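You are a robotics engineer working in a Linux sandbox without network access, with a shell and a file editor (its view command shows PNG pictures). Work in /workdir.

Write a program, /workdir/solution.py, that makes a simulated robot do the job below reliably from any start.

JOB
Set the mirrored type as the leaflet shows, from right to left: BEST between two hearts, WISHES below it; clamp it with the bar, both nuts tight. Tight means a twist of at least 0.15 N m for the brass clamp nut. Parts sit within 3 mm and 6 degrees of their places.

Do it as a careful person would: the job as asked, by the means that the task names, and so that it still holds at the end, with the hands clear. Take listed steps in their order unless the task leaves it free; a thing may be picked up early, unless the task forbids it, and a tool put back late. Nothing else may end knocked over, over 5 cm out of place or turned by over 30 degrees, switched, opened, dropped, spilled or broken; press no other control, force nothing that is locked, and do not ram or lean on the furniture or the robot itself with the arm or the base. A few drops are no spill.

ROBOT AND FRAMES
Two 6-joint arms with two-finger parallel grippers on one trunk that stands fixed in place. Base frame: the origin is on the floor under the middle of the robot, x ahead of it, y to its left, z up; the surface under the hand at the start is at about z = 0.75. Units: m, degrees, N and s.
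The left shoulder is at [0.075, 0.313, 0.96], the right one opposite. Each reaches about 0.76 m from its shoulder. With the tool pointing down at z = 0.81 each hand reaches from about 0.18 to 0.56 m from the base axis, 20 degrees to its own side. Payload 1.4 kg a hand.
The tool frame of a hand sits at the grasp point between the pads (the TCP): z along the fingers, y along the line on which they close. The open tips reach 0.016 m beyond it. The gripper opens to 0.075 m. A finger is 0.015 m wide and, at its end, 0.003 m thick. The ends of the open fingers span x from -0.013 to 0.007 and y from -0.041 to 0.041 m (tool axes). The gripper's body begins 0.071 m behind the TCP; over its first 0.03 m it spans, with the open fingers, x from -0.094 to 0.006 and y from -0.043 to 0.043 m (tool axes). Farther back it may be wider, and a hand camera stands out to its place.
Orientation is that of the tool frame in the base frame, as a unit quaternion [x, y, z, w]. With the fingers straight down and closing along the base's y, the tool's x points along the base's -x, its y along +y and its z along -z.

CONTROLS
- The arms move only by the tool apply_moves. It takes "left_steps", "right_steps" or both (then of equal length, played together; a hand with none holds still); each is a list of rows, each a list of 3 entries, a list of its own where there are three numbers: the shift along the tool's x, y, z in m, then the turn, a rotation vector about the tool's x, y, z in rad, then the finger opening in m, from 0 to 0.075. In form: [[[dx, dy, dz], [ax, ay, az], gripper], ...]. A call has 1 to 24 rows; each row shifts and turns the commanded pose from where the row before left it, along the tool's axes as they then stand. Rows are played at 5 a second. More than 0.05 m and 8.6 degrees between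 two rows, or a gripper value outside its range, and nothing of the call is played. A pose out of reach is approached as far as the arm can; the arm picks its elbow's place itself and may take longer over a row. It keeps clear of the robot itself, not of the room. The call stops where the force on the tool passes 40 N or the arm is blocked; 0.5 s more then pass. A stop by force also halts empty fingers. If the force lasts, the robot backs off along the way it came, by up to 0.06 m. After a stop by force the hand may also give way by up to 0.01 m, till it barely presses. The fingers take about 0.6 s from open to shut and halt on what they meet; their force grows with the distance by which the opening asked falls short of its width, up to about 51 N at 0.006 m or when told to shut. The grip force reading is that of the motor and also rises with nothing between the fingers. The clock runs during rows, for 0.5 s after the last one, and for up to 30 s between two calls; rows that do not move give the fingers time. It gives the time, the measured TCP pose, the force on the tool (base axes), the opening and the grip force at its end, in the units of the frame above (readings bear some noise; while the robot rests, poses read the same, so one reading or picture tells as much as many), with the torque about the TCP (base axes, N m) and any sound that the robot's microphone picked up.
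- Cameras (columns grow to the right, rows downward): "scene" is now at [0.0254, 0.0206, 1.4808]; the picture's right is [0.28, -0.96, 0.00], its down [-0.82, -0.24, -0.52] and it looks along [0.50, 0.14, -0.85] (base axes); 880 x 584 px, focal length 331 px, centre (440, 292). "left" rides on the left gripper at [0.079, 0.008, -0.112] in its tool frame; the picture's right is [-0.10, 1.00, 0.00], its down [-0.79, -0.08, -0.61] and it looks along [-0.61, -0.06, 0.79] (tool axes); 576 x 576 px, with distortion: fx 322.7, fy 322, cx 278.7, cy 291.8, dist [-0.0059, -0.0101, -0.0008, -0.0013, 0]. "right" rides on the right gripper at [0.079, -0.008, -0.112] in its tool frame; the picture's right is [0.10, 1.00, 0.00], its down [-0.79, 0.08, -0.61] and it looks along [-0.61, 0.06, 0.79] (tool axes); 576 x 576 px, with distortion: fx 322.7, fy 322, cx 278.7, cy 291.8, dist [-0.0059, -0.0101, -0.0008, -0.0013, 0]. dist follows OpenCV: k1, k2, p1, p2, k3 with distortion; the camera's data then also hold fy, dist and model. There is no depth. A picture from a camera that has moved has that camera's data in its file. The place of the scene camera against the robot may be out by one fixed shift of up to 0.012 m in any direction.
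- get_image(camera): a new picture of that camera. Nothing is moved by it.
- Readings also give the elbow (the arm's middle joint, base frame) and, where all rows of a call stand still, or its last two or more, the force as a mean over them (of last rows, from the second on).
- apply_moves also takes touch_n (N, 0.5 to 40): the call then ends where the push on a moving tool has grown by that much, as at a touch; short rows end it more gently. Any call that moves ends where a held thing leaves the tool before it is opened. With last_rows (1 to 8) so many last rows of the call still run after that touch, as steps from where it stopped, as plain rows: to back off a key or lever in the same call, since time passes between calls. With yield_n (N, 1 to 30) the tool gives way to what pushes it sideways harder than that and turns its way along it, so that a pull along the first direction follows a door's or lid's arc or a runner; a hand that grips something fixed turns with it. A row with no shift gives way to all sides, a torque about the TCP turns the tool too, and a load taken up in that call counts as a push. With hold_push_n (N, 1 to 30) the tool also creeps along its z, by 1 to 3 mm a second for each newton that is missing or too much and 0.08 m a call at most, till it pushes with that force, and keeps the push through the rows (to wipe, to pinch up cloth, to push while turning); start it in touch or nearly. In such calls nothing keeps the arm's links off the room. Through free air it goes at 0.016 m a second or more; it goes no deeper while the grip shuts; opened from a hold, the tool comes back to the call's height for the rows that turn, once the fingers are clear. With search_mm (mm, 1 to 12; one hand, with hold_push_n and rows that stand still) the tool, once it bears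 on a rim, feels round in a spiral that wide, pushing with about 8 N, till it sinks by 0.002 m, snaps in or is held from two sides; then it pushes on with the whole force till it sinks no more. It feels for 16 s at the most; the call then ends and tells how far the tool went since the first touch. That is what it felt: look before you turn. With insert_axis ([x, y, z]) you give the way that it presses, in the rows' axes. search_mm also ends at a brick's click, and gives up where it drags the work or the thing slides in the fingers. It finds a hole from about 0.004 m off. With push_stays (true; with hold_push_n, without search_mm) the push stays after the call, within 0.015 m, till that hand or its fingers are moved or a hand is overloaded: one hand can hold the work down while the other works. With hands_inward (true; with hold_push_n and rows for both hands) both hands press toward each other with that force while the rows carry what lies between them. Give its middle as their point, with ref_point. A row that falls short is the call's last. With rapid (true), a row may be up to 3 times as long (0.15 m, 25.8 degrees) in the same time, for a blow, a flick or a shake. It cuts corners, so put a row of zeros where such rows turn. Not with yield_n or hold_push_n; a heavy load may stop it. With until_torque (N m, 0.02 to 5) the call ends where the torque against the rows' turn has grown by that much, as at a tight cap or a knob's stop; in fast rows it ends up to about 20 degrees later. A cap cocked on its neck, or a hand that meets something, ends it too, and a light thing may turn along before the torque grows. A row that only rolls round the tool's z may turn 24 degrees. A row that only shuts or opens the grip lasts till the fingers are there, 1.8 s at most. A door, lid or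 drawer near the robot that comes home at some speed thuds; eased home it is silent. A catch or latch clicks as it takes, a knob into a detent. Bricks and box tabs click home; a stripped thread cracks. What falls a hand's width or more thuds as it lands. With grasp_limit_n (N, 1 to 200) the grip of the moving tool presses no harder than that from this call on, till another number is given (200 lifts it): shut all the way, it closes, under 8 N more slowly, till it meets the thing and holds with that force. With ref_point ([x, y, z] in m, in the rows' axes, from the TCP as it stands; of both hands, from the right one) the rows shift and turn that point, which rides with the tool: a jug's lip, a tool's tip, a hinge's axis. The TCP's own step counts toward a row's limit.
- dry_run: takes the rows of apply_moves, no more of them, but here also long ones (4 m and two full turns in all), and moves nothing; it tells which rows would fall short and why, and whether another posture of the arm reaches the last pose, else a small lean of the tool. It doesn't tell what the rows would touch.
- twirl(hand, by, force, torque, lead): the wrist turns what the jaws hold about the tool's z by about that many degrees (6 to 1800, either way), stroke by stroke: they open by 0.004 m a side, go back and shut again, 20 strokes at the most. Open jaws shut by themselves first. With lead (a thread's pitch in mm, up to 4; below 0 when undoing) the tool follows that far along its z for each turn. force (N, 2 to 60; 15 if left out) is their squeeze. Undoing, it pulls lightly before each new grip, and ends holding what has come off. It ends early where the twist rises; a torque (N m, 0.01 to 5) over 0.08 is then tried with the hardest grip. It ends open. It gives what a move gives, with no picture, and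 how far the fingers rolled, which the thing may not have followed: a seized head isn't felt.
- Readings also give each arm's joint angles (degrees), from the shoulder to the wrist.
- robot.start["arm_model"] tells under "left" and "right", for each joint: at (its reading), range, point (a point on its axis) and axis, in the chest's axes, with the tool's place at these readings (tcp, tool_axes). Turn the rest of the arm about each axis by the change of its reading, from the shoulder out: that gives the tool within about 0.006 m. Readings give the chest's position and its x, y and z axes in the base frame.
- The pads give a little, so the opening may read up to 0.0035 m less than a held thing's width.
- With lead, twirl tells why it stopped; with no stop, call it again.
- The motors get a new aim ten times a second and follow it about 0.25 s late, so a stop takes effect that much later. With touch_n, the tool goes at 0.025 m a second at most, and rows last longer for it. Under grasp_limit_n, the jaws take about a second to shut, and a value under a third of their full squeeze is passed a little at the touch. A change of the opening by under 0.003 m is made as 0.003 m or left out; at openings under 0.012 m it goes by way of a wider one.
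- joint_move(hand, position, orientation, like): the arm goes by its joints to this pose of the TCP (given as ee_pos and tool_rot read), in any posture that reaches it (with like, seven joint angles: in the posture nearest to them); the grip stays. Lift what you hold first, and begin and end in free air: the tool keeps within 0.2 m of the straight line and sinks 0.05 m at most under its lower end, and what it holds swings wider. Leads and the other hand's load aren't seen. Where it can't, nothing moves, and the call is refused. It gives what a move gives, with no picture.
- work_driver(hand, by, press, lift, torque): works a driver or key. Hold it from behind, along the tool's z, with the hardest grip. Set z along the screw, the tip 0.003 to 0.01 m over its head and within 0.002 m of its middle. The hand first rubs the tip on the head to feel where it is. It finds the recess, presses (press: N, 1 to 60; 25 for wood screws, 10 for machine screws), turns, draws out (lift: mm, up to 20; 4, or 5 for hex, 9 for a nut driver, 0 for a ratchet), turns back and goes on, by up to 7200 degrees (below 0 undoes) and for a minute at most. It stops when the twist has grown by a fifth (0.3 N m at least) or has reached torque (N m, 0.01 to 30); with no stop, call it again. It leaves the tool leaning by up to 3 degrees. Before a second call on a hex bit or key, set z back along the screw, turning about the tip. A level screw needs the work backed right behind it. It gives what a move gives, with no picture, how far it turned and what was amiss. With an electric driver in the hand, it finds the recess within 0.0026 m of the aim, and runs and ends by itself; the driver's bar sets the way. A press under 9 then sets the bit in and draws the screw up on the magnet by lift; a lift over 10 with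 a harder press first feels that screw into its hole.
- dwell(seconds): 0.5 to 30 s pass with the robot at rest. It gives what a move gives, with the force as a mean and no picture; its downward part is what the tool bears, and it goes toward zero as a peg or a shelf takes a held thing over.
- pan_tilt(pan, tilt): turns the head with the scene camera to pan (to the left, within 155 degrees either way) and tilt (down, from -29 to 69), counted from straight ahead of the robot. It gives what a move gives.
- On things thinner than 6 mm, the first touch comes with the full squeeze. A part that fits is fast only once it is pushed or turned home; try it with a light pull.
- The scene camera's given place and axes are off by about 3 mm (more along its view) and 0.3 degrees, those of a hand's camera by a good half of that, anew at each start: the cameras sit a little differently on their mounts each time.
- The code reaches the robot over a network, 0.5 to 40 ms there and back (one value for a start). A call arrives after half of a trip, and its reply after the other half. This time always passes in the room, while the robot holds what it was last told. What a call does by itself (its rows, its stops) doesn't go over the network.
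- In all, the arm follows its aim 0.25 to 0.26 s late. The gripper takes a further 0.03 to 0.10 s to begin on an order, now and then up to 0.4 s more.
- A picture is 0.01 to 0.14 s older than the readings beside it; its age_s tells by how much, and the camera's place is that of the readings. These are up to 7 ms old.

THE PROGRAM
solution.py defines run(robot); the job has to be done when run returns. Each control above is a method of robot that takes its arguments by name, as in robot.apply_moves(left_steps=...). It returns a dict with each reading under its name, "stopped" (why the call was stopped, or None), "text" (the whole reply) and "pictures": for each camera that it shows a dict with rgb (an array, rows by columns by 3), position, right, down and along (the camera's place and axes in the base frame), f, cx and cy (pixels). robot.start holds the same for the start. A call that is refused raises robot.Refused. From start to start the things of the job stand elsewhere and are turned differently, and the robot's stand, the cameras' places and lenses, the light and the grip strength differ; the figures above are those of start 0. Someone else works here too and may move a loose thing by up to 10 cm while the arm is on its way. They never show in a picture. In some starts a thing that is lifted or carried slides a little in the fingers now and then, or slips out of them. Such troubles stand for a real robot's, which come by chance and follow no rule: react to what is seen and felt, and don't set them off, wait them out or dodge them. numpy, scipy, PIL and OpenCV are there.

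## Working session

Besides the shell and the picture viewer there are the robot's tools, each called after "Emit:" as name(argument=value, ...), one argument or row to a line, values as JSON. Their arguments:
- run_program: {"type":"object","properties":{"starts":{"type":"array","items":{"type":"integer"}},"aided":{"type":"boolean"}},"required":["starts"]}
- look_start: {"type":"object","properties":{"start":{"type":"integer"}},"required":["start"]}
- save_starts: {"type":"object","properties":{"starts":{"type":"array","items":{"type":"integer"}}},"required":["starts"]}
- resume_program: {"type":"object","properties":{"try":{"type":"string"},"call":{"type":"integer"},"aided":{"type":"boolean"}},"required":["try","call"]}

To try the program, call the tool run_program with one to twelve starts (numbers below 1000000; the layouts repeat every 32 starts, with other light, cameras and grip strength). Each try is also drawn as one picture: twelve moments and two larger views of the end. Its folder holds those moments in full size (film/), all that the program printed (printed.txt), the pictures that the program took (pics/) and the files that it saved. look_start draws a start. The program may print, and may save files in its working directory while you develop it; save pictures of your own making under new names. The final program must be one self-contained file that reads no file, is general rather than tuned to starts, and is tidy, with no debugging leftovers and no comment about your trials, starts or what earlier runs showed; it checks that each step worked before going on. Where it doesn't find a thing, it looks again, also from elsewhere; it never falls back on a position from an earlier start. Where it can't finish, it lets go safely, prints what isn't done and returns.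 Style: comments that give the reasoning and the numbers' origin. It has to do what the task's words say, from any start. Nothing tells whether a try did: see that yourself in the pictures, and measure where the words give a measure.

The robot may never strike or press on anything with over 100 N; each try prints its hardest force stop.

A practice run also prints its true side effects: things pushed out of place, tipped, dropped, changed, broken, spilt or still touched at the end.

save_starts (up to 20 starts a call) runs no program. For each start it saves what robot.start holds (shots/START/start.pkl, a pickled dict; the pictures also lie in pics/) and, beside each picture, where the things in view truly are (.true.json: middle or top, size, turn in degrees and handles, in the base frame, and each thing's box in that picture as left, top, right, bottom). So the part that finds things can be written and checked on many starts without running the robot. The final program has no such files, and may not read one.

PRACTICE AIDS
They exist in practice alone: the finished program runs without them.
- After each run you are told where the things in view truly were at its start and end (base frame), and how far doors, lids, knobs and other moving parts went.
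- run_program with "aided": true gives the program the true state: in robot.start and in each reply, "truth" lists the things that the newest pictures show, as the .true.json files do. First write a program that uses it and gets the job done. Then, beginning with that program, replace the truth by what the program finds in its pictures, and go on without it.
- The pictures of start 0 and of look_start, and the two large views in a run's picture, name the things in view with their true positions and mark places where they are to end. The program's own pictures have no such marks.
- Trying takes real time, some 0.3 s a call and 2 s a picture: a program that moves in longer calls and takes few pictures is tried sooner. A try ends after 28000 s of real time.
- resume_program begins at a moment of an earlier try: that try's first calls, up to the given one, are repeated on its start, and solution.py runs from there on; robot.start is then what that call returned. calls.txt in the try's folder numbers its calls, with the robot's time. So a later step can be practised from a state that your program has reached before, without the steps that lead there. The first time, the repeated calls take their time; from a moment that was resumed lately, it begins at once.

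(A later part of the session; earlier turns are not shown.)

```bash
cd /workdir && cat src/h_setup.py src/i_survey.py src/j_find.py
```

```text
# ---------------------------------------------------------------- finding the chase, calibrating

HEAD_AIMS = ((0, 58), (15, 50), (-15, 50))      # pan and tilt


def levelled(T, z):
    return pose(about(EZ, heading(T[:3, 0])), [T[0, 3], T[1, 3], z])


def find_chase(robot):
    """With the head's camera. Its error of about a centimetre only shifts the frame of all that
    follows, as the arms are then calibrated against the chase."""
    for pan, tilt in HEAD_AIMS:
        robot.pan_tilt(pan=pan, tilt=tilt)
        view = View(robot.get_image(camera="scene")["pictures"]["scene"])
        guesses = [pose(about(EZ, yaw), [x, y, CHASE_Z]) for x in np.arange(0.35, 0.66, 0.05)
                   for y in np.arange(-0.2, 0.21, 0.1) for yaw in range(-16, 17, 4)]
        fits = []
        for T in search_picture(view, guesses, 30):
            T[:3, 3] = view.on_plane(view.project(T[:3, 3]), CHASE_Z)
            fits.append(fit_pose([view], chase_edges(), levelled(T, CHASE_Z), loose((20, 20, 5), (0.3, 0.3, 5)), (3, 2, 2)))
        T, share, _ = max(fits, key=lambda f: f[1])
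        if share > 0.55:
            return levelled(T, CHASE_Z)
    raise Failure("the chase was not found")


def calibrate(hand, world, looks=8):
    """Looks at the chase from postures that differ as much as they can in every joint."""
    chase = world.chase
    options = np.array([hand.viewpoint(apply(chase, [0, along * hand.side, 0]), tool_down(*turns), away, lead)
                        for turns in itertools.product(range(-150, 151, 30), (-10, 5, 20, 35), (-25, 0, 25))
                        for away, lead, along in ((0.18, 25, 0.03), (0.23, 22, 0.0), (0.23, 32, 0.04), (0.28, 30, 0.0))])
    options = options[hand.room(options) > 8]
    spare = world.clearance(options, OPEN, limit=0.08)
    q = hand.joints(options)[0]
    q = q / q.std(0)
    novelty = 100.0 - np.linalg.norm(q - q.mean(0), axis=1)
    for _ in range(looks + 5):
        # Until the first pictures are in, the fingers may be 3 cm from where they are thought to be.
        hand.margin = 0.05 if len(hand.samples) < 2 else 0.025
        best = np.argmax(np.where(spare > hand.margin, novelty, -1))
        novelty = np.minimum(novelty, np.linalg.norm(q - q[best], axis=1))
        hand.travel(options[best], world)
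        view = hand.look()
        # Before the first fit the camera may point 6 degrees off, which is 35 pixels.
        guesses = [chase @ pose(about(EZ, turn), [0, 0, dz]) for turn in (-6, -3, 0, 3, 6) for dz in (-0.015, 0, 0.015)]
        fits = [fit_pose([view], chase_edges(), T, loose(30, 10), (8, 6, 4, 3, 2, 2))
                for T in search_picture(view, guesses, 70)]
        seen, share, count = max(fits, key=lambda f: f[1])
        if share > 0.7 and count > 150:
            hand.learn(view, seen, chase)
        if len(hand.samples) == looks:
            break
    if len(hand.samples) < 5:
        raise Failure(f"the {hand.name} camera didn't see the chase often enough")
    hand.margin = TRAVEL_MARGIN
# ---------------------------------------------------------------- looking over the desk

def desk_grid(chase, xs, ys, step=0.03):
    """Points at a block's half height over this stretch of the chase's frame."""
    return apply(chase, [[x, y, 0.0] for x in np.arange(xs[0], xs[1] + 1e-6, step) for y in np.arange(ys[0], ys[1] + 1e-6, step)])


def look_over(hand, world, spots, times=3, most=12):
    """Takes pictures till each spot has shown so many times, each time from another side."""
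    targets = spots[np.unique(np.floor(spots[:, :2] / 0.06), axis=0, return_index=True)[1]]
    turns = [tool_down(*t) for t in itertools.product(range(-150, 151, 30), (-15, 0, 15, 30), (-20, 0, 20))]
    options = np.array([hand.viewpoint(np.zeros(3), R, away, 17) for R in turns for away in (0.22, 0.27)])
    options = np.concatenate([options + pose(np.zeros((3, 3)), target) * [[1], [1], [1], [0]] for target in targets])
    options = options[hand.room(options) > 8]
    options = options[np.random.default_rng(len(world.parts)).permutation(len(options))[:1200]]
    options = options[world.clearance(options, hand.gap, limit=0.04) > 0.025]
    if not len(options):
        return []
    cameras = options @ hand.camera_in_tool
    sights = spots - cameras[:, None, :3, 3]
    ranges = np.linalg.norm(sights, axis=2)
    free = cv2.erode(hand.blank.free, np.ones((41, 41), np.uint8), borderValue=0)
    px = np.clip(np.rint(hand.blank.pixels(sights @ cameras[:, :3, :3])).astype(int), 0, len(free) - 1)
    sights /= ranges[..., None]
    # Beyond 0.35 m a letter's stroke is under 4 pixels wide; in a flat view things hide each other.
    worth = free[px[..., 1], px[..., 0]] * (ranges < 0.35) * (sights[..., 2] < -0.6) * np.minimum(1, 0.28 / ranges)
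    need, chosen = np.full(len(spots), float(times)), []
    while len(chosen) < most:
        gain = worth @ np.where(need > 0.3, need, 0) ** 1.5
        best = gain.argmax()
        if gain[best] < 0.5 + 0.04 * len(spots):
            break
        chosen.append(options[best])
        need -= worth[best]
        worth = worth * np.where(worth[best] > 0, np.minimum(1, np.linalg.norm(sights - sights[best], axis=2) / 0.35), 1)
    views = []
    while chosen:
        nearest = np.abs(hand.joints(np.array(chosen))[0] - hand.q).max(1).argmin()
        hand.travel(chosen.pop(nearest), world)
        views.append(hand.look())
    return views
# ---------------------------------------------------------------- finding parts in pictures

REACH_PX = 4.0      # an edge this far from the model's no longer counts
BORDER = 80


def trace(view):
    """Gives the view its sharp edges, and for 8 directions a map of the nearness (0 to 255) of one."""
    if view.nearness is not None:
        return
    weighted = view.channels[..., :2] * np.float32([1.0, 0.85])
    gx, gy = (cv2.Sobel(weighted, cv2.CV_32F, *d, scale=0.125) for d in ((1, 0), (0, 1)))
    size = np.hypot(gx, gy)
    # A shadow's slope stays when it is blurred; a real edge's falls to half.
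    sharp = size - np.hypot(cv2.GaussianBlur(gx, (0, 0), 2.0), cv2.GaussianBlur(gy, (0, 0), 2.0))
    warm = sharp[..., 1] > sharp[..., 0]
    gx, gy, sharp = (np.where(warm, a[..., 1], a[..., 0]) for a in (gx, gy, sharp))
    grain = np.median(np.abs(sharp[view.free > 0])) * np.maximum(1.0, 90 / view.smooth[..., 1])
    view.edges = (cv2.Canny((gx * 4000).astype(np.int16), (gy * 4000).astype(np.int16), 60, 120, L2gradient=True) > 0) \
        & (sharp > 0.004 + 2.0 * grain) & (view.free > 0)
    direction = np.arctan2(gy, gx) / (np.pi / 8)
    maps = []
    for k in range(8):
        far = cv2.distanceTransform((~(view.edges & (np.abs((direction - k + 4) % 8 - 4) < 1.1))).astype(np.uint8), cv2.DIST_L2, 3)
        maps.append(np.where(view.free > 0, 255 * np.maximum(0, 1 - far / REACH_PX), UNKNOWN).astype(np.uint8))
    view.nearness = np.pad(maps, ((0, 0), (BORDER, BORDER), (BORDER, BORDER)), constant_values=UNKNOWN)


UNKNOWN = 100      # what a hidden edge counts: more than bare wood, less than a match


def nearness(view, points, tangents, shifts):
    """The nearness of a like edge for each point and each shift in whole pixels."""
    px = view.project(points)
    along = view.project(points + 0.2 * MM * tangents) - px
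    bins = np.rint(np.arctan2(along[:, 1], along[:, 0]) / (np.pi / 8) + 4).astype(int) % 8
    _, h, w = view.nearness.shape
    x, y = np.clip(np.rint(px).astype(int) + BORDER, 0, [w - 1, h - 1]).T
    return view.nearness.take(((bins * h + y) * w + x)[:, None] + (shifts[:, 1] * w + shifts[:, 0]), mode="clip")


def square(reach, step):
    line = np.arange(-int(reach / step + 1e-6), int(reach / step + 1e-6) + 1) * step
    return np.stack(np.meshgrid(line, line), -1).reshape(-1, 2)


def sweep(views, kind, poses, moves):
    """How well the kind's outline fits in each of the poses, shifted by each of the moves."""
    total, count, middle = np.zeros((len(poses), len(moves))), np.zeros(len(poses)), poses[:, :3, 3].mean(0)
    for view in views:
        eyes = np.einsum("nij,ni->nj", poses[:, :3, :3], view.camera[:3, 3] - poses[:, :3, 3])
        which, edge = np.nonzero(kind.visible(kind.coarse, eyes[:, None]))
        points, tangents = (np.einsum("nij,nj->ni", poses[which, :3, :3], kind.coarse[edge, k:k + 3]) for k in (0, 3))
        shifts = np.rint(view.project(middle + moves) - view.project(middle)).astype(int)
        values = nearness(view, points + poses[which, :3, 3], tangents, shifts)
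        total += np.add.reduceat(values, np.searchsorted(which, np.arange(len(poses))), dtype=np.uint16)
        count += np.bincount(which, minlength=len(poses))
    return total / count[:, None] / 255


FACE_STEP = 0.5 * MM
FACE_LINE = (np.arange(52) - 25.5) * FACE_STEP
FACE = np.stack(np.broadcast_arrays(FACE_LINE[:, None], FACE_LINE[None, :], 14.6 * MM), -1)


def letter_template(outlines):
    sheet = np.full((42 * 8, 38 * 8), 255, np.uint8)      # 21 by 19 mm of the face, drawn 8 times as fine
    cv2.fillPoly(sheet, [np.rint(o[:, 1::-1] / FACE_STEP * 8 + [151.5, 167.5]).astype(np.int32) for o in outlines], 0)
    return cv2.GaussianBlur(cv2.resize(sheet, (38, 42), interpolation=cv2.INTER_AREA).astype(np.float32), (0, 0), 1.1)


TEMPLATES = {name: letter_template(outlines) for name, outlines in OUTLINES.items()}


def read_letter(T, views):
    """The glyph, its match (1 is perfect), the pose with the glyph the right way up, and the weight of
    the evidence; the weight is 0 where no view shows the face."""
    names, matches, weight = list(TEMPLATES), np.zeros((2, len(TEMPLATES))), 0.0
    for view in views:
        sight = apply(inv(T), view.camera[:3, 3]) - EZ * LETTER_TOP * MM
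        px = view.project(apply(T, FACE))
        if unit(sight)[2] > 0.3 and view.sees(px[8:-8, 8:-8], 1).mean() > 0.95:
            face = view.sample(view.smooth[..., 1], px)
            trust = (unit(sight)[2] * 0.2 / np.linalg.norm(sight)) ** 2
            matches += trust * np.array([[cv2.matchTemplate(image, TEMPLATES[name], cv2.TM_CCOEFF_NORMED).max() for name in names]
                                         for image in (face, face[::-1, ::-1].copy())])
            weight += trust
    turned, best = np.unravel_index(matches.argmax(), matches.shape)
    return names[best], matches.max() / max(weight, 1e-6), T @ HALF_TURN if turned else T, weight


def support(part, views):
    """How well the views bear the part out, from 0 to 1: the share of its edges that show, less the
    edges within its outline that it doesn't explain. Each view may be off by 2 pixels."""
    total, count, shifts = 0.0, 0.0, square(2, 1)
    for view in views:
        edges = part.edges(apply(inv(part.pose), view.camera[:3, 3]))
        edges = edges[view.sees(view.project(apply(part.pose, edges[:, :3])))]
        if len(edges) < 25:
            continue
        values = nearness(view, apply(part.pose, edges[:, :3]), edges[:, 3:6] @ part.pose[:3, :3].T, shifts) / 255
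        shares = np.clip(2.2 * values - 0.9, 0, 1).mean(0)
        total, count = total + shares.max() * len(edges), count + len(edges)
    return total / (count + 8)


def slid(views, T, reach=12):
    """A bar's pose, moved lengthwise by up to reach mm to where its ends fit best."""
    along = np.arange(-reach, reach + 0.1, 0.5)
    poses = np.array([T @ pose(pos=y * MM * EY) for y in along])
    return poses[np.argmax(sweep(views, Bar, poses, np.zeros((1, 3)))[:, 0] - 0.0005 * np.abs(along))]


def refine(part, views, sigma=loose(3, 8), radii=(4, 3, 2)):
    """Fits the part's pose, reads a block's letter, and returns the support."""
    prior = part.pose
    part.pose = fit_pose(views, part.edges, part.pose, sigma, radii)[0]
    if isinstance(part, Bar):
        part.pose = fit_pose(views, part.edges, slid(views, part.pose), sigma, (3, 2))[0]
    if isinstance(part, Block):
        glyph, match, T, weight = read_letter(part.pose, views)
        if weight > max(0.1, 1.2 * part.evidence) and match > 0.7:
            part.glyph, part.evidence = glyph, weight
            part.pose = fit_pose(views, part.edges, T, sigma, (3, 2), prior=prior @ inv(part.pose) @ T)[0]
        elif weight > 0.5 and match < 0.7:
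            return support(part, views) - 0.15
    return support(part, views)


def settled(part):
    """The part's pose, made to lie exactly in a stance if it is within 6 degrees of it."""
    T = part.pose.copy()
    for (stance, _), mirror in itertools.product(part.stances, SIGNS):
        level = stance[2] * (mirror if isinstance(part, Nut) else [*mirror[:2], 1])
        if T[2, :3] @ level > np.cos(np.radians(6)):
            T[:3, :3] = T[:3, :3] @ rotation(np.cross(level, T[2, :3]))
    if isinstance(part, Nut):      # it looks the same in any turn about its axis, so x is made level
        x = unit(np.cross(EZ, T[:3, 2]) + 1e-3 * T[:3, 0] * [1, 1, 0])
        T[:3, :3] = np.stack([x, np.cross(T[:3, 2], x), T[:3, 2]], 1)
    return T


def resting(kind, R, spot, floor):
    return pose(R, [spot[0], spot[1], floor - (kind.hull @ R[2]).min()])


def resting_poses(kind, world, spot, reach, step=10):
    """How a part of this kind can lie near the spot: flat, or leaning on the board's edge."""
    x, y, _ = apply(inv(world.chase), spot)
    beyond = {(-1, 0): -0.065 - x, (1, 0): x - 0.125, (0, 1): y - 0.33, (0, -1): -0.33 - y}
    floors = [(z, np.eye(3)) for z in {world.floor(spot + [dx, dy, 0]) for dx, dy in square(0.7 * reach, 0.7 * reach)}]
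    for out, gap in beyond.items():
        if gap == max(beyond.values()) and abs(gap - 0.012) < reach:
            axis = world.chase[:3, :3] @ np.cross(EZ, [*out, 0])
            floors += [(DESK_Z, about(axis, tilt)) for tilt in ((23,) if kind is Block else (25, 47))]
    poses = []
    for (z, lean), (stance, period) in itertools.product(floors, kind.stances):
        for yaw in range(0, max(period, 1), step):
            R = lean @ about(EZ, yaw) @ stance
            poses.append(resting(kind, R, spot, z))
    return np.array(poses)


def showing(views, spot, most=4):
    """The views that show the spot's surroundings, the most complete and nearest first."""
    around = spot + np.column_stack([square(0.02, 0.01), np.zeros(25)])
    seen = [(view.sees(view.project(around)).mean(), np.linalg.norm(view.camera[:3, 3] - spot), view) for view in views]
    return [view for share, away, view in sorted(seen, key=lambda s: s[1] / (s[0] + 0.01) ** 2) if share > 0.6 and away < 0.42][:most]


def identify(views, world, spot, kinds=(Block, Nut), reach=0.018):
    """The part that fits best near the spot, and its support."""
    views, best = showing(views, spot), (0.0, None)
    moves = np.column_stack([square(reach, 2 * MM), np.zeros(len(square(reach, 2 * MM)))])
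    for kind in kinds if views else ():
        poses = resting_poses(kind, world, spot, reach)
        scores = sweep(views, kind, poses, moves)
        tried = []
        for k in np.argsort(-scores.max(1)):
            T = shifted(poses[k], moves[scores[k].argmax()])
            if scores[k].max() < max(0.42, scores.max() - 0.1) or len(tried) == (6 if kind is Block else 2):
                break
            if all(min(angle(T, other), angle(T @ HALF_TURN, other)) > 13 or distance(T, other) > 6 * MM for other in tried):
                tried.append(T)
                part = kind(T)
                merit = refine(part, views)
                part.coarse_score = scores[k].max()
                best = max(best, (merit, part), key=lambda b: b[0])
    return best


def clutter(view, world, parts):
    """The length of unexplained edge per area round each pixel, in 1/pixel."""
    trace(view)
    clean = view.without(world.scenery)
    for part in parts:
        clean.hide(apply(part.pose, part.hull), 5)
    for line in world.lines:
        local = apply(inv(view.camera), line)
        cv2.polylines(clean.free, [np.rint(view.pixels(local[local[:, 2] > 0.03])).astype(np.int32)], False, 0, 9)
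    return cv2.GaussianBlur((view.edges * clean.free).astype(np.float32), (0, 0), 11)


def discover(views, world, spots, log=None):
    """Adds to the world the parts that the views show near these spots."""
    cells = np.unique(np.rint((spots[:, None, :2] + square(0.02, 0.004)).reshape(-1, 2) / 0.004), axis=0) * 0.004
    cells = np.column_stack([cells, np.full(len(cells), DESK_Z + 0.018)])
    pixels = [view.project(cells) for view in views]
    ranges = np.array([np.linalg.norm(cells - view.camera[:3, 3], axis=1) for view in views])
    seen = np.array([view.sees(px, 10) for view, px in zip(views, pixels)]) & (ranges < 0.42)
    untried, found, busy = np.ones(len(cells), bool), [], None
    for _ in range(40):
        if busy is None:
            busy = np.array([view.sample(clutter(view, world, world.parts), px) * view.focal[0] for view, px in zip(views, pixels)])
            busy = (np.sqrt(busy / ranges * MM) * seen).sum(0) ** 2 / (seen.sum(0) + 0.2) ** 2
        best = np.argmax(busy * untried)
        if busy[best] * untried[best] < 0.03:
            break
        merit, part = identify(views, world, cells[best])
        apart = part is not None and all(distance(part.pose, other.pose) > 0.016 for other in world.parts)
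        if log is not None: log.append((busy[best], cells[best], merit, part, apart))
        if merit > 0.55 and apart:
            part.pose, part.merit = settled(part), merit
            world.parts.append(part)
            found.append(part)
            busy = None
        untried &= np.linalg.norm(cells - cells[best], axis=1) > 0.014
    return found
```

```bash
cd /workdir && cat src/k_plan.py src/l_handle.py src/m_type.py
```

```text
# ---------------------------------------------------------------- choosing grips and stopovers
# A part that lies on its side, points the wrong way or is on the wrong arm's side can't go home in
# one grip. It is then put down on the free desk in front of the board and taken anew.

HOVER = 0.045          # from here a grip is looked at; it clears a block of 30 mm
GRIP_STEP = 10         # degrees between the grips round one closing line
TIP = 17 * MM          # from the TCP to the fingertips
SLACK = 12 * MM        # how much wider than a part the fingers come down


def upward(tools):
    """The steepest way up that keeps a part between the open fingers."""
    closing = tools[..., :3, 1]
    return unit(EZ - closing * closing[..., 2:])


def lifted(tools, by):
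    tools = tools.copy()
    tools[..., :3, 3] += by * upward(tools)
    return tools


class Grips:
    """All grips on one kind of part: tool poses in its frame by jaw, turn and variant."""

    def __init__(self, kind):
        jaws = [(sign * axis, middle * MM, width * MM, lean) for sign in (1, -1) for axis, middle, width, lean in kind.jaws]
        variants = list(itertools.product(enumerate(kind.depths), kind.asides, kind.tips))
        self.usual = len(kind.asides) * len(kind.tips)      # the second depth, square and in the middle
        self.tools = np.zeros((len(jaws), 360 // GRIP_STEP, len(variants), 4, 4))
        self.costs = np.zeros(self.tools.shape[:3])
        self.widths, self.leans = (np.array([jaw[k] for jaw in jaws]) for k in (2, 3))
        for j, (closing, middle, width, _) in enumerate(jaws):
            for k in range(self.tools.shape[1]):
                approach = about(closing, k * GRIP_STEP) @ (-EZ if closing[2] == 0 else EX)
                T = pose(np.stack([np.cross(closing, approach), closing, approach], 1), middle)
                self.tools[j, k] = [pose(about(EY, tip)) @ T @ pose(pos=[aside * MM, 0, depth * MM - TIP])
                                    for (_, depth), aside, tip in variants]
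            # The fingers must not meet the part anywhere but on those faces, as on a block's foot.
            fingers = np.concatenate([finger_points(width + 4 * MM + max(kind.tips) * 0.1 * MM, side, (17, 14, 11, 7, 4, 0, -4)) for side in (-1, 1)])
            spread = fingers @ np.swapaxes(self.tools[j, ..., :3, :3], -1, -2) + self.tools[j, ..., None, :3, 3]
            self.costs[j] = np.where(gaps(spread, kind.shape).min(-1) > 1.8 * MM, 0.5 * (closing[2] != 0), np.inf)
        self.costs += [0.12 * rank ** 1.5 + 0.02 * abs(aside) + 0.03 * abs(tip) for (rank, _), aside, tip in variants]


GRIPS = {kind: Grips(kind) for kind in (Block, Nut, Bar)}


def strain(hand, tools):
    """The cost of reaching these tool poses from above; one more grip would cost 1."""
    cost = np.full(tools.shape[:-2], np.inf)
    steep = tools[..., 2, 2] < -np.cos(np.radians(52))
    room = np.minimum(hand.room(tools[steep]), hand.room(lifted(tools[steep], HOVER)))
    cost[steep] = np.where(room > 6, 0.8 * np.clip((22 - room) / 16, 0, 1) ** 2 + 0.4 * (1 + tools[steep][:, 2, 2]), np.inf)
    return cost


def obliqueness(hand, tools):
    """The sine of the angle between the vertical and the camera's sight to the fingertips. A picture
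    tells a held part's range only to 2 mm, and this share of that goes sideways."""
    return np.sqrt(1 - (tools[..., 2, :3] @ unit(hand.mount[:3, 3] - TIP * EZ)) ** 2)


def crowding(world, tools, gap, part):
    """The cost of what stands near these tool poses and the way down to them."""
    spare = np.min([world.clearance(lifted(tools, by), gap, [part], limit=0.012) for by in (0, 0.012, 0.026, HOVER)], 0)
    return np.where(spare > 0, 0.6 * np.clip(1 - spare / (4 * MM), 0, 1) ** 2, np.inf)


def grip_costs(hands, world, part, T, slack=SLACK):
    """For the part at pose T, by hand, jaw, turn and variant."""
    grips = GRIPS[type(part)]
    tools = T @ grips.tools
    costs = np.array([strain(hand, tools) for hand in hands]) + grips.costs
    for j, width in enumerate(grips.widths):
        open_to = np.isfinite(costs[:, j]).any(0)
        if open_to.any():
            costs[:, j, open_to] += crowding(world, tools[j, open_to], width + slack, part)
    return costs


def stopovers(world, part, count=10):
    """Poses in which the part could be put down, at the freest spots, and what each costs."""
    spots = desk_grid(world.chase, (-0.18, -0.12), (-0.27, 0.27))
    others = np.array([other.pose[:2, 3] for other in world.parts if other is not part] + [[0, 0]])
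    length = [0, 0.2 if isinstance(part, Bar) else 0]
    near = np.linalg.norm(np.maximum(np.abs(spots[:, None, :2] - others) - length, 0), axis=2).min(1)
    crowd = np.where(near > 0.045, np.clip((0.11 - near) / 0.06, 0, 1) ** 2, np.inf)
    order = crowd + np.abs(spots[:, 1] - world.chase[1, 3])
    poses, costs = [], []
    for _ in range(count):
        best = order.argmin()
        order = order + 0.3 * np.exp(-(np.linalg.norm(spots - spots[best], axis=1) / 0.04) ** 2)
        if isinstance(part, Nut):
            turns = [(about(EX, flip), 0.0) for flip in (0, 180)]
        elif isinstance(part, Bar):
            turns = [(world.chase[:3, :3] @ about(EZ, yaw), 0.0) for yaw in (0, 180)]
        else:
            stances = [(np.eye(3), 0.0)] + [(about(axis, sign * tilt), 0.3) for axis, tilt in ((EX, 90), (EY, 100.4)) for sign in (1, -1)]
            turns = [(about(EZ, yaw) @ stance, cost) for stance, cost in stances for yaw in range(0, 360, 30)]
        poses += [resting(part, R, spots[best], DESK_Z) for R, _ in turns]
        costs += [crowd[best] + cost for _, cost in turns]
    return np.array(poses), np.array(costs)


class Move:
    """One grip. The part goes home if stopover is None, else it is let go at release to lie there."""

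    def __init__(self, cost, hand=None, grip=None, width=0.0, stopover=None, release=None):
        self.cost, self.hand, self.grip, self.width, self.stopover, self.release = cost, hand, grip, width, stopover, release


def plan(hands, world, part, homing):
    """The first move of the cheapest sequence; homing gives the cost of going home with each grip.
    A block whose letter isn't known yet has to stand upright on the desk first."""
    grips = GRIPS[type(part)]
    unread = isinstance(part, Block) and part.glyph is None
    places, place_costs = stopovers(world, part)
    upright = np.abs(places[:, 2, 2]) > 0.99
    # At a stopover only the reach and the desk are weighed at first, for one variant of each grip.
    tools = places[:, None, None] @ grips.tools[:, :, grips.usual]
    points, keep = gripper_points(0.035)
    above = (tools[..., 2, :3] @ points[::3].T - keep[::3]).min(-1) + tools[..., 2, 3] > DESK_Z - 2 * MM
    there = np.array([np.where(above, strain(hand, tools), np.inf) for hand in hands], np.float32)
    # Letting go with a lean is like holding the part by a neighbouring turn of the same jaw.
    steps = np.arange(-4, 5)
    limits = np.where(upright[:, None], grips.leans, np.minimum(grips.leans, GRIP_STEP))[..., None]
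    leaning = np.array([np.roll(there, -step, -1) + place_costs[:, None, None]
                        + np.where(abs(step) * GRIP_STEP <= limits, 0.5 * (step * GRIP_STEP / (limits + 1)) ** 2, np.inf)
                        for step in steps], np.float32)
    putting, there = leaning.min(0), there + grips.costs.min(-1) + 1
    remaining = np.where(upright | (not unread), (there + homing.min(-1)[:, None]).min((0, 2, 3)), np.inf)
    for _ in range(3):
        onward = (putting + remaining[:, None, None]).min(1)
        remaining = np.minimum(remaining, (there + onward[:, None]).min((0, 2, 3)))

    taking = grip_costs(hands, world, part, part.pose) + 1
    direct = taking + homing + (np.inf if unread else 0)
    h, j, k, v = np.unravel_index(direct.argmin(), direct.shape)
    best = Move(direct.min(), hands[h], grips.tools[j, k, v], grips.widths[j])
    bounds = taking + onward[..., None]
    for h, j, k, v in zip(*np.unravel_index(np.argsort(bounds, None)[:80], bounds.shape)):
        if bounds[h, j, k, v] >= best.cost - 0.05:
            break
        ahead, grip = leaning[:, h, :, j, k] + remaining, grips.tools[j, k, v]
        s, p = np.unravel_index(np.argsort(ahead, None)[:16], ahead.shape)
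        turns = tools[p, j, (k + steps[s]) % tools.shape[2], :3, :3] @ grip[:3, :3].T
        releases = np.array([resting(part, R, spot, DESK_Z) for R, spot in zip(turns, places[p, :3, 3])])
        costs = taking[h, j, k, v] + ahead[s, p] + crowding(world, releases @ grip, grips.widths[j] + SLACK, part)
        if costs.min() < best.cost:
            best = Move(costs.min(), hands[h], grip, grips.widths[j], places[p[costs.argmin()]], releases[costs.argmin()])
    return best
# ---------------------------------------------------------------- taking and putting down

class Changed(Failure):
    """A part isn't where or what it was thought to be, so the plan is made anew."""


def check_place(view, part, reach=0.014):
    """Finds the part anew in a close view. Returns the support."""
    trace(view)
    moves = np.column_stack([square(reach, 1 * MM), np.zeros(len(square(reach, 1 * MM)))])
    poses = np.array([pose(about(EZ, turn) @ part.pose[:3, :3], part.pose[:3, 3]) for turn in range(-15, 16, 5)])
    scores = sweep([view], type(part), poses, moves) - 0.04 * np.linalg.norm(moves, axis=1) / reach
    starts = [part.pose] + [shifted(poses[k], moves[scores[k].argmax()]) for k in np.argsort(-scores.max(1))[:3]]
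    trials = []
    for start in starts:
        trial = copy.copy(part)
        trial.pose = start
        # One view tells little about the range; the height is known better from what the part lies on.
        trials.append((refine(trial, [view], loose(3 - 2.2 * np.abs(start[2, :3]), 2 + 4 * np.abs(start[2, :3]))), trial))
    merit, trial = max(trials, key=lambda t: t[0])
    if merit > 0.5:
        part.pose, part.glyph, part.evidence, part.merit = settled(trial), trial.glyph, trial.evidence, merit
    return merit


def descend(hand, T, gap=None, heights=(0.025, 0.012, 0.0)):
    for height in heights:
        hand.steer(lifted(T, height), gap)


def take(move, world, part):
    hand, before, glyph = move.hand, part.pose, part.glyph
    hand.travel(lifted(before @ move.grip, HOVER), world, min(OPEN, move.width + 0.035))
    merit = check_place(hand.look(), part)
    if merit < 0.5:
        raise Lost(part)
    T = part.pose @ move.grip
    if isinstance(part, Nut):      # keep the grip's heading, whatever the turn of the fitted frame
        spins = np.array([part.pose @ pose(about(EZ, turn)) for turn in range(0, 360, 3)])
        part.pose = spins[np.argmin([angle(spin, before) for spin in spins])]
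        T = part.pose @ move.grip
    spare = world.clearance(np.array([T, lifted(T, 0.015)]), move.width + SLACK, [part]).min()
    if part.glyph != glyph or angle(before, part.pose) > 12 or hand.room(T) < 4 or spare < -1.5 * MM:
        raise Changed(f"the {part.name} lies otherwise than it seemed")
    descend(hand, T, move.width + SLACK)
    reached = inv(part.pose) @ hand.pose
    hand.play([], 0.0)
    hand.play([], 0.0)
    if not -4 * MM < hand.opening - move.width < 1.5 * MM:
        let_go(hand, move.width)
        raise Changed(f"the fingers didn't close on the {part.name}")
    # The fingers centre the part and turn it square to them; the rest stays as it was reached.
    off = inv(move.grip) @ reached
    hand.grip = move.grip @ pose(rotation(rotvec(off[:3, :3]) * EY), off[:3, 3] * [1, 0, 1])
    hand.part, hand.width = part, move.width
    world.parts.remove(part)
    hand.go(lifted(hand.aim, HOVER), shift=0.02)
    check_held(hand, hand.look(), part.pose[2, :3])


class Lost(Failure):
    def __init__(self, part):
        super().__init__(f"the {part.name} is no longer where it was")
        self.part = part


def check_held(hand, view, known=np.zeros(3)):
    """Fits the grip to the view. known is a direction in the part's frame along which the grip is
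    well known already, such as that of its height as it was taken."""
    part, grip = hand.part, hand.grip
    if not hand.holding:
        raise Failure(f"the {part.name} has slipped out of the {hand.name} hand")
    view = copy.copy(view)
    view.free, view.nearness = np.ones_like(view.free), None
    view.free[385:] = 0
    trace(view)
    half = hand.width / MM / 2
    fingers = placed(grip, [box((-60, side * (half + 0.3), -60), (6.5, side * (half + 9), 16)) for side in (-1, 1)])
    shown = copy.copy(part)
    shown.edges = lambda eye: (lambda edges: edges[in_sight(edges[:, :3], eye, fingers)])(part.edges(eye))
    closing = np.abs(grip[:3, 1])
    expected = view.tool @ inv(grip)

    def fitted(start, mm, degrees):
        sigma = loose(np.minimum(mm - (mm - 0.7) * closing, mm - (mm - 0.5) * np.abs(known)), 0.5 + degrees * closing)
        shown.pose = fit_pose([view], shown.edges, start, sigma, (4, 3, 2, 2), prior=start)[0]
        return support(shown, [view]), shown.pose

    if isinstance(part, Bar):
        expected = slid([view], expected)
    merit, T = fitted(expected, 1.0 + 1.5 * np.linalg.norm(known), 2)
    if merit < 0.6:      # it has slid or turned between the fingers
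        moves = square(0.010, 1 * MM) @ view.tool[:3, [0, 2]].T
        poses = np.array([expected @ pose(about(grip[:3, 1], turn)) for turn in range(-24, 25, 4)])
        scores = sweep([view], type(part), poses, moves) - 0.05 * np.linalg.norm(moves, axis=1) / 0.010
        for k in np.argsort(-scores.max(1))[:4]:
            other = fitted(shifted(poses[k], moves[scores[k].argmax()]), 2.5, 3)
            if other[0] > merit + 0.1:
                merit, T = other
    hand.grip = inv(T) @ view.tool
    return merit


def let_go(hand, width, slack=SLACK):
    """Takes the load off the arm, opens and rises."""
    hand.go(hand.biased(hand.pose))
    hand.play([], width + slack)
    hand.part = None
    hand.go(lifted(hand.aim, HOVER), shift=0.015)


def set_aside(hand, world):
    """A move that puts what the hand holds down on the desk in any stance."""
    places, costs = stopovers(world, hand.part)
    tools = places @ hand.grip
    costs = costs + strain(hand, tools)
    near = np.flatnonzero(np.isfinite(costs))
    # Where the fingers stick out under the part, they come down on the desk before it does.
    for height in (3 * MM, 8 * MM) if len(near) else ():
        total = costs[near] + crowding(world, lifted(tools[near], height), hand.width + SLACK, hand.part)
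        if np.isfinite(total.min()):
            return Move(total.min(), hand, hand.grip, hand.width, *places[[near[total.argmin()]] * 2])
    raise Failure(f"there is no place to put the {hand.part.name} down")


def put_down(move, world):
    hand, part = move.hand, move.hand.part
    hand.travel(lifted(move.release @ hand.grip, HOVER), world)
    check_held(hand, hand.look())
    # The tool keeps its planned lean, as a part that has turned in the fingers lies no worse for it.
    T = pose((move.release @ move.grip)[:3, :3] @ hand.grip[:3, :3].T)
    T = resting(part, T[:3, :3], move.release[:3, 3], world.floor(move.release[:3, 3])) @ hand.grip
    descend(hand, T, heights=(0.025, 0.012, 0.003))
    hand.play([hand.bearing(T, T[:3, 3], -push * EZ) for push in (0, 1.5, 2.5)])
    part.pose = move.stopover
    world.parts.append(part)
    let_go(hand, move.width)
    hand.play([], min(OPEN, move.width + 0.035))
    if check_place(hand.look(), part) < 0.5:
        raise Lost(part)
# ---------------------------------------------------------------- setting the type
# A pocket is only 0.35 mm a side larger than a block's foot, less than the arm can be steered to. So
# the block comes down tilted, with one corner first and some millimetres inside the pocket. It is
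# pushed into the pocket's corner, set upright and pressed home. That corner is the near left one:
# the block then leans away from those already set.

SEAT = 9.5 * MM                                        # a set block's middle over the chase's top
CORNER = np.array([-FOOT_HALF, WIDTH_HALF, -15]) * MM


def seat(k):
    return pose(pos=POCKETS[k] + SEAT * EZ)


def cornered(k, inside, height, tilt, twist=0.0):
    """A block's pose in the chase's frame: its leading corner so many mm inside of its place and over
    the chase's top, with this share of the full tilt."""
    R = about(EZ, twist) @ about(EX, -9 * tilt) @ about(EY, -6 * tilt)
    corner = POCKETS[k] + CORNER * [1, 1, 0] + np.array([inside[0], -inside[1], height]) * MM
    return pose(R, corner - R @ CORNER)


def setting_costs(hands, world, part, k):
    """Of each grip for setting the block in pocket k; an I may go in either way round."""
    grips, options = GRIPS[Block], []
    for turn in (np.eye(4), HALF_TURN)[:1 + (part.glyph in ("I", None))]:
        costs = grip_costs(hands, world, part, world.chase @ seat(k) @ turn, slack=6 * MM)
        tilted = world.chase @ cornered(k, (3, 3), 0, 1) @ turn @ grips.tools
        options.append(costs + 0.5 * np.array([strain(hand, tilted) for hand in hands]) + 0.6 * obliqueness(hands[0], tilted) ** 4)
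    costs = np.min(options, 0)
    costs[:, np.abs(grips.tools[:, 0, 0, 0, 1]) < 0.5] = np.inf      # only across the body is there room for the fingers
    return costs


def see_chase(view, world, hand):
    """The chase's pose as this view shows it, with the blocks that are set."""
    filled = [part.pocket for part in world.parts if isinstance(part, Block) and part.home]
    bodies = [one for k in filled for one in placed(seat(k), Block.shape)]
    bare = chase_edges(2.5 * MM, filled)

    def edges(eye):
        found = [bare(eye)]
        for k in filled:
            block = Block(None)
            block.glyph = TEXT[k]
            own = block.edges(eye - seat(k)[:3, 3])
            found.append(own[own[:, 2] > 0] + np.append(seat(k)[:3, 3], np.zeros(4)))
        found = np.concatenate(found)
        return found[in_sight(found[:, :3], eye, bodies)] if bodies else found

    hidden = world.studs + [one for part in world.parts if not (part.home and isinstance(part, Block)) for one in part.boxes]
    if hand.part is not None:
        hidden += placed(view.tool @ inv(hand.grip), hand.part.shape)
    T, share, count = fit_pose([view.without(hidden)], edges, world.seen, loose((2.5, 2.5, 1.5), 0.4), (6, 4, 3, 2, 2))
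    if share > 0.5 and count > 40:
        world.seen = T
    dbg('   chase', (T - world.chase)[:3, 3] * 1000, '%.2f' % share, count)
    return world.seen


def set_block(hand, world, k):
    part = hand.part
    if part.glyph == "I":
        costs = [strain(hand, (world.chase @ cornered(k, (3, 3), 0, 1) @ turn @ hand.grip)[None])[0] for turn in (np.eye(4), HALF_TURN)]
        hand.grip = HALF_TURN @ hand.grip if costs[1] < costs[0] else hand.grip
    chase = world.seen

    def tool(*where):
        return chase @ cornered(k, *where) @ hand.grip

    def pressing(force, *where):
        block = chase @ cornered(k, *where)
        point = apply(block, CORNER * ([1, 1, 1] if where[2] else [0, 0, 1]))
        return hand.bearing(block @ hand.grip, point, chase[:3, :3] @ force)

    hand.travel(tool((2, 0), 32, 1), world)
    for aside in ((0, 0), (0, 0), (0, -2), (0, 2), (2, 0), (-1.5, 0)):
        view = hand.look()
        merit = check_held(hand, view)
        chase = see_chase(view, world, hand)
        inside = np.add((3, 3), aside)
        # It passes the top of its neighbour, 24 mm high, without coming closer to it.
        for where in (((3, 0), 24, 1), ((3, 1), 13, 1), (inside, 4, 1)):
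            hand.steer(tool(*where))
        dbg('   hover', '%.2f' % merit, (inv(tool(inside, 4, 1)) @ hand.pose)[:3, 3] * 1000)
        hand.play([pressing((0, 0, -push), inside, height, 1) for height, push in ((1, 0), (-2, 0.5), (-3, 1.5), (-3, 2))])
        note(hand, 'land', chase, k)
        hand.play([pressing(force, where, -3, 1) for force, where in (
            ((0, 3, -1.5), (2, 2)), ((-1, 6, -1.5), (2, 0)), ((-4, 5, -1.5), (1, 0)), ((-6, 2, -1.5), (0, 0)), ((-5, 4, -2), (0, 0)), ((-4, 4, -2), (0, 0)))])
        note(hand, 'corner', chase, k)
        hand.play([pressing(force, (0, 0), height, tilt, twist) for force, height, tilt, twist in (
            ((-3, 3, -3), -4, 0.7, 0), ((-3, 3, -3), -4, 0.4, 0), ((-2, 2, -4), -5, 0.15, 0), ((-1, 1, -6), -6, 0, 0),
            ((0, 0, -8), -6, 0, 2), ((0, 0, -8), -6, 0, -2), ((0, 0, -10), -6, 0, 0), ((0, 0, -10), -6, 0, 0), ((0, 0, -3), -6, 0, 0), ((0, 0, -3), -6, 0, 0), ((0, 0, -3), -6, 0, 0))])
        note(hand, 'press', chase, k)
        view = hand.look()
        check_held(hand, view)
        chase = see_chase(view, world, hand)
        off = (inv(chase @ seat(k)) @ view.tool @ inv(hand.grip))[:3, 3] / MM
        sight = unit(apply(inv(chase @ seat(k)), view.camera[:3, 3]))
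        across = np.linalg.norm(off - (off @ sight) * sight)
        dbg('   verdict', off, '%.1f' % across)
        if off[2] < 3.5 and across < 2.0:
            break
        hand.go(hand.biased(tool((2, 0), 20, 0.5)), shift=0.01)
    else:
        raise Failure(f"the {part.name} didn't go into its pocket")
    part.pose, part.pocket, part.home = world.chase @ seat(k), k, True
    world.parts.append(part)
    let_go(hand, hand.width, 6 * MM)
```

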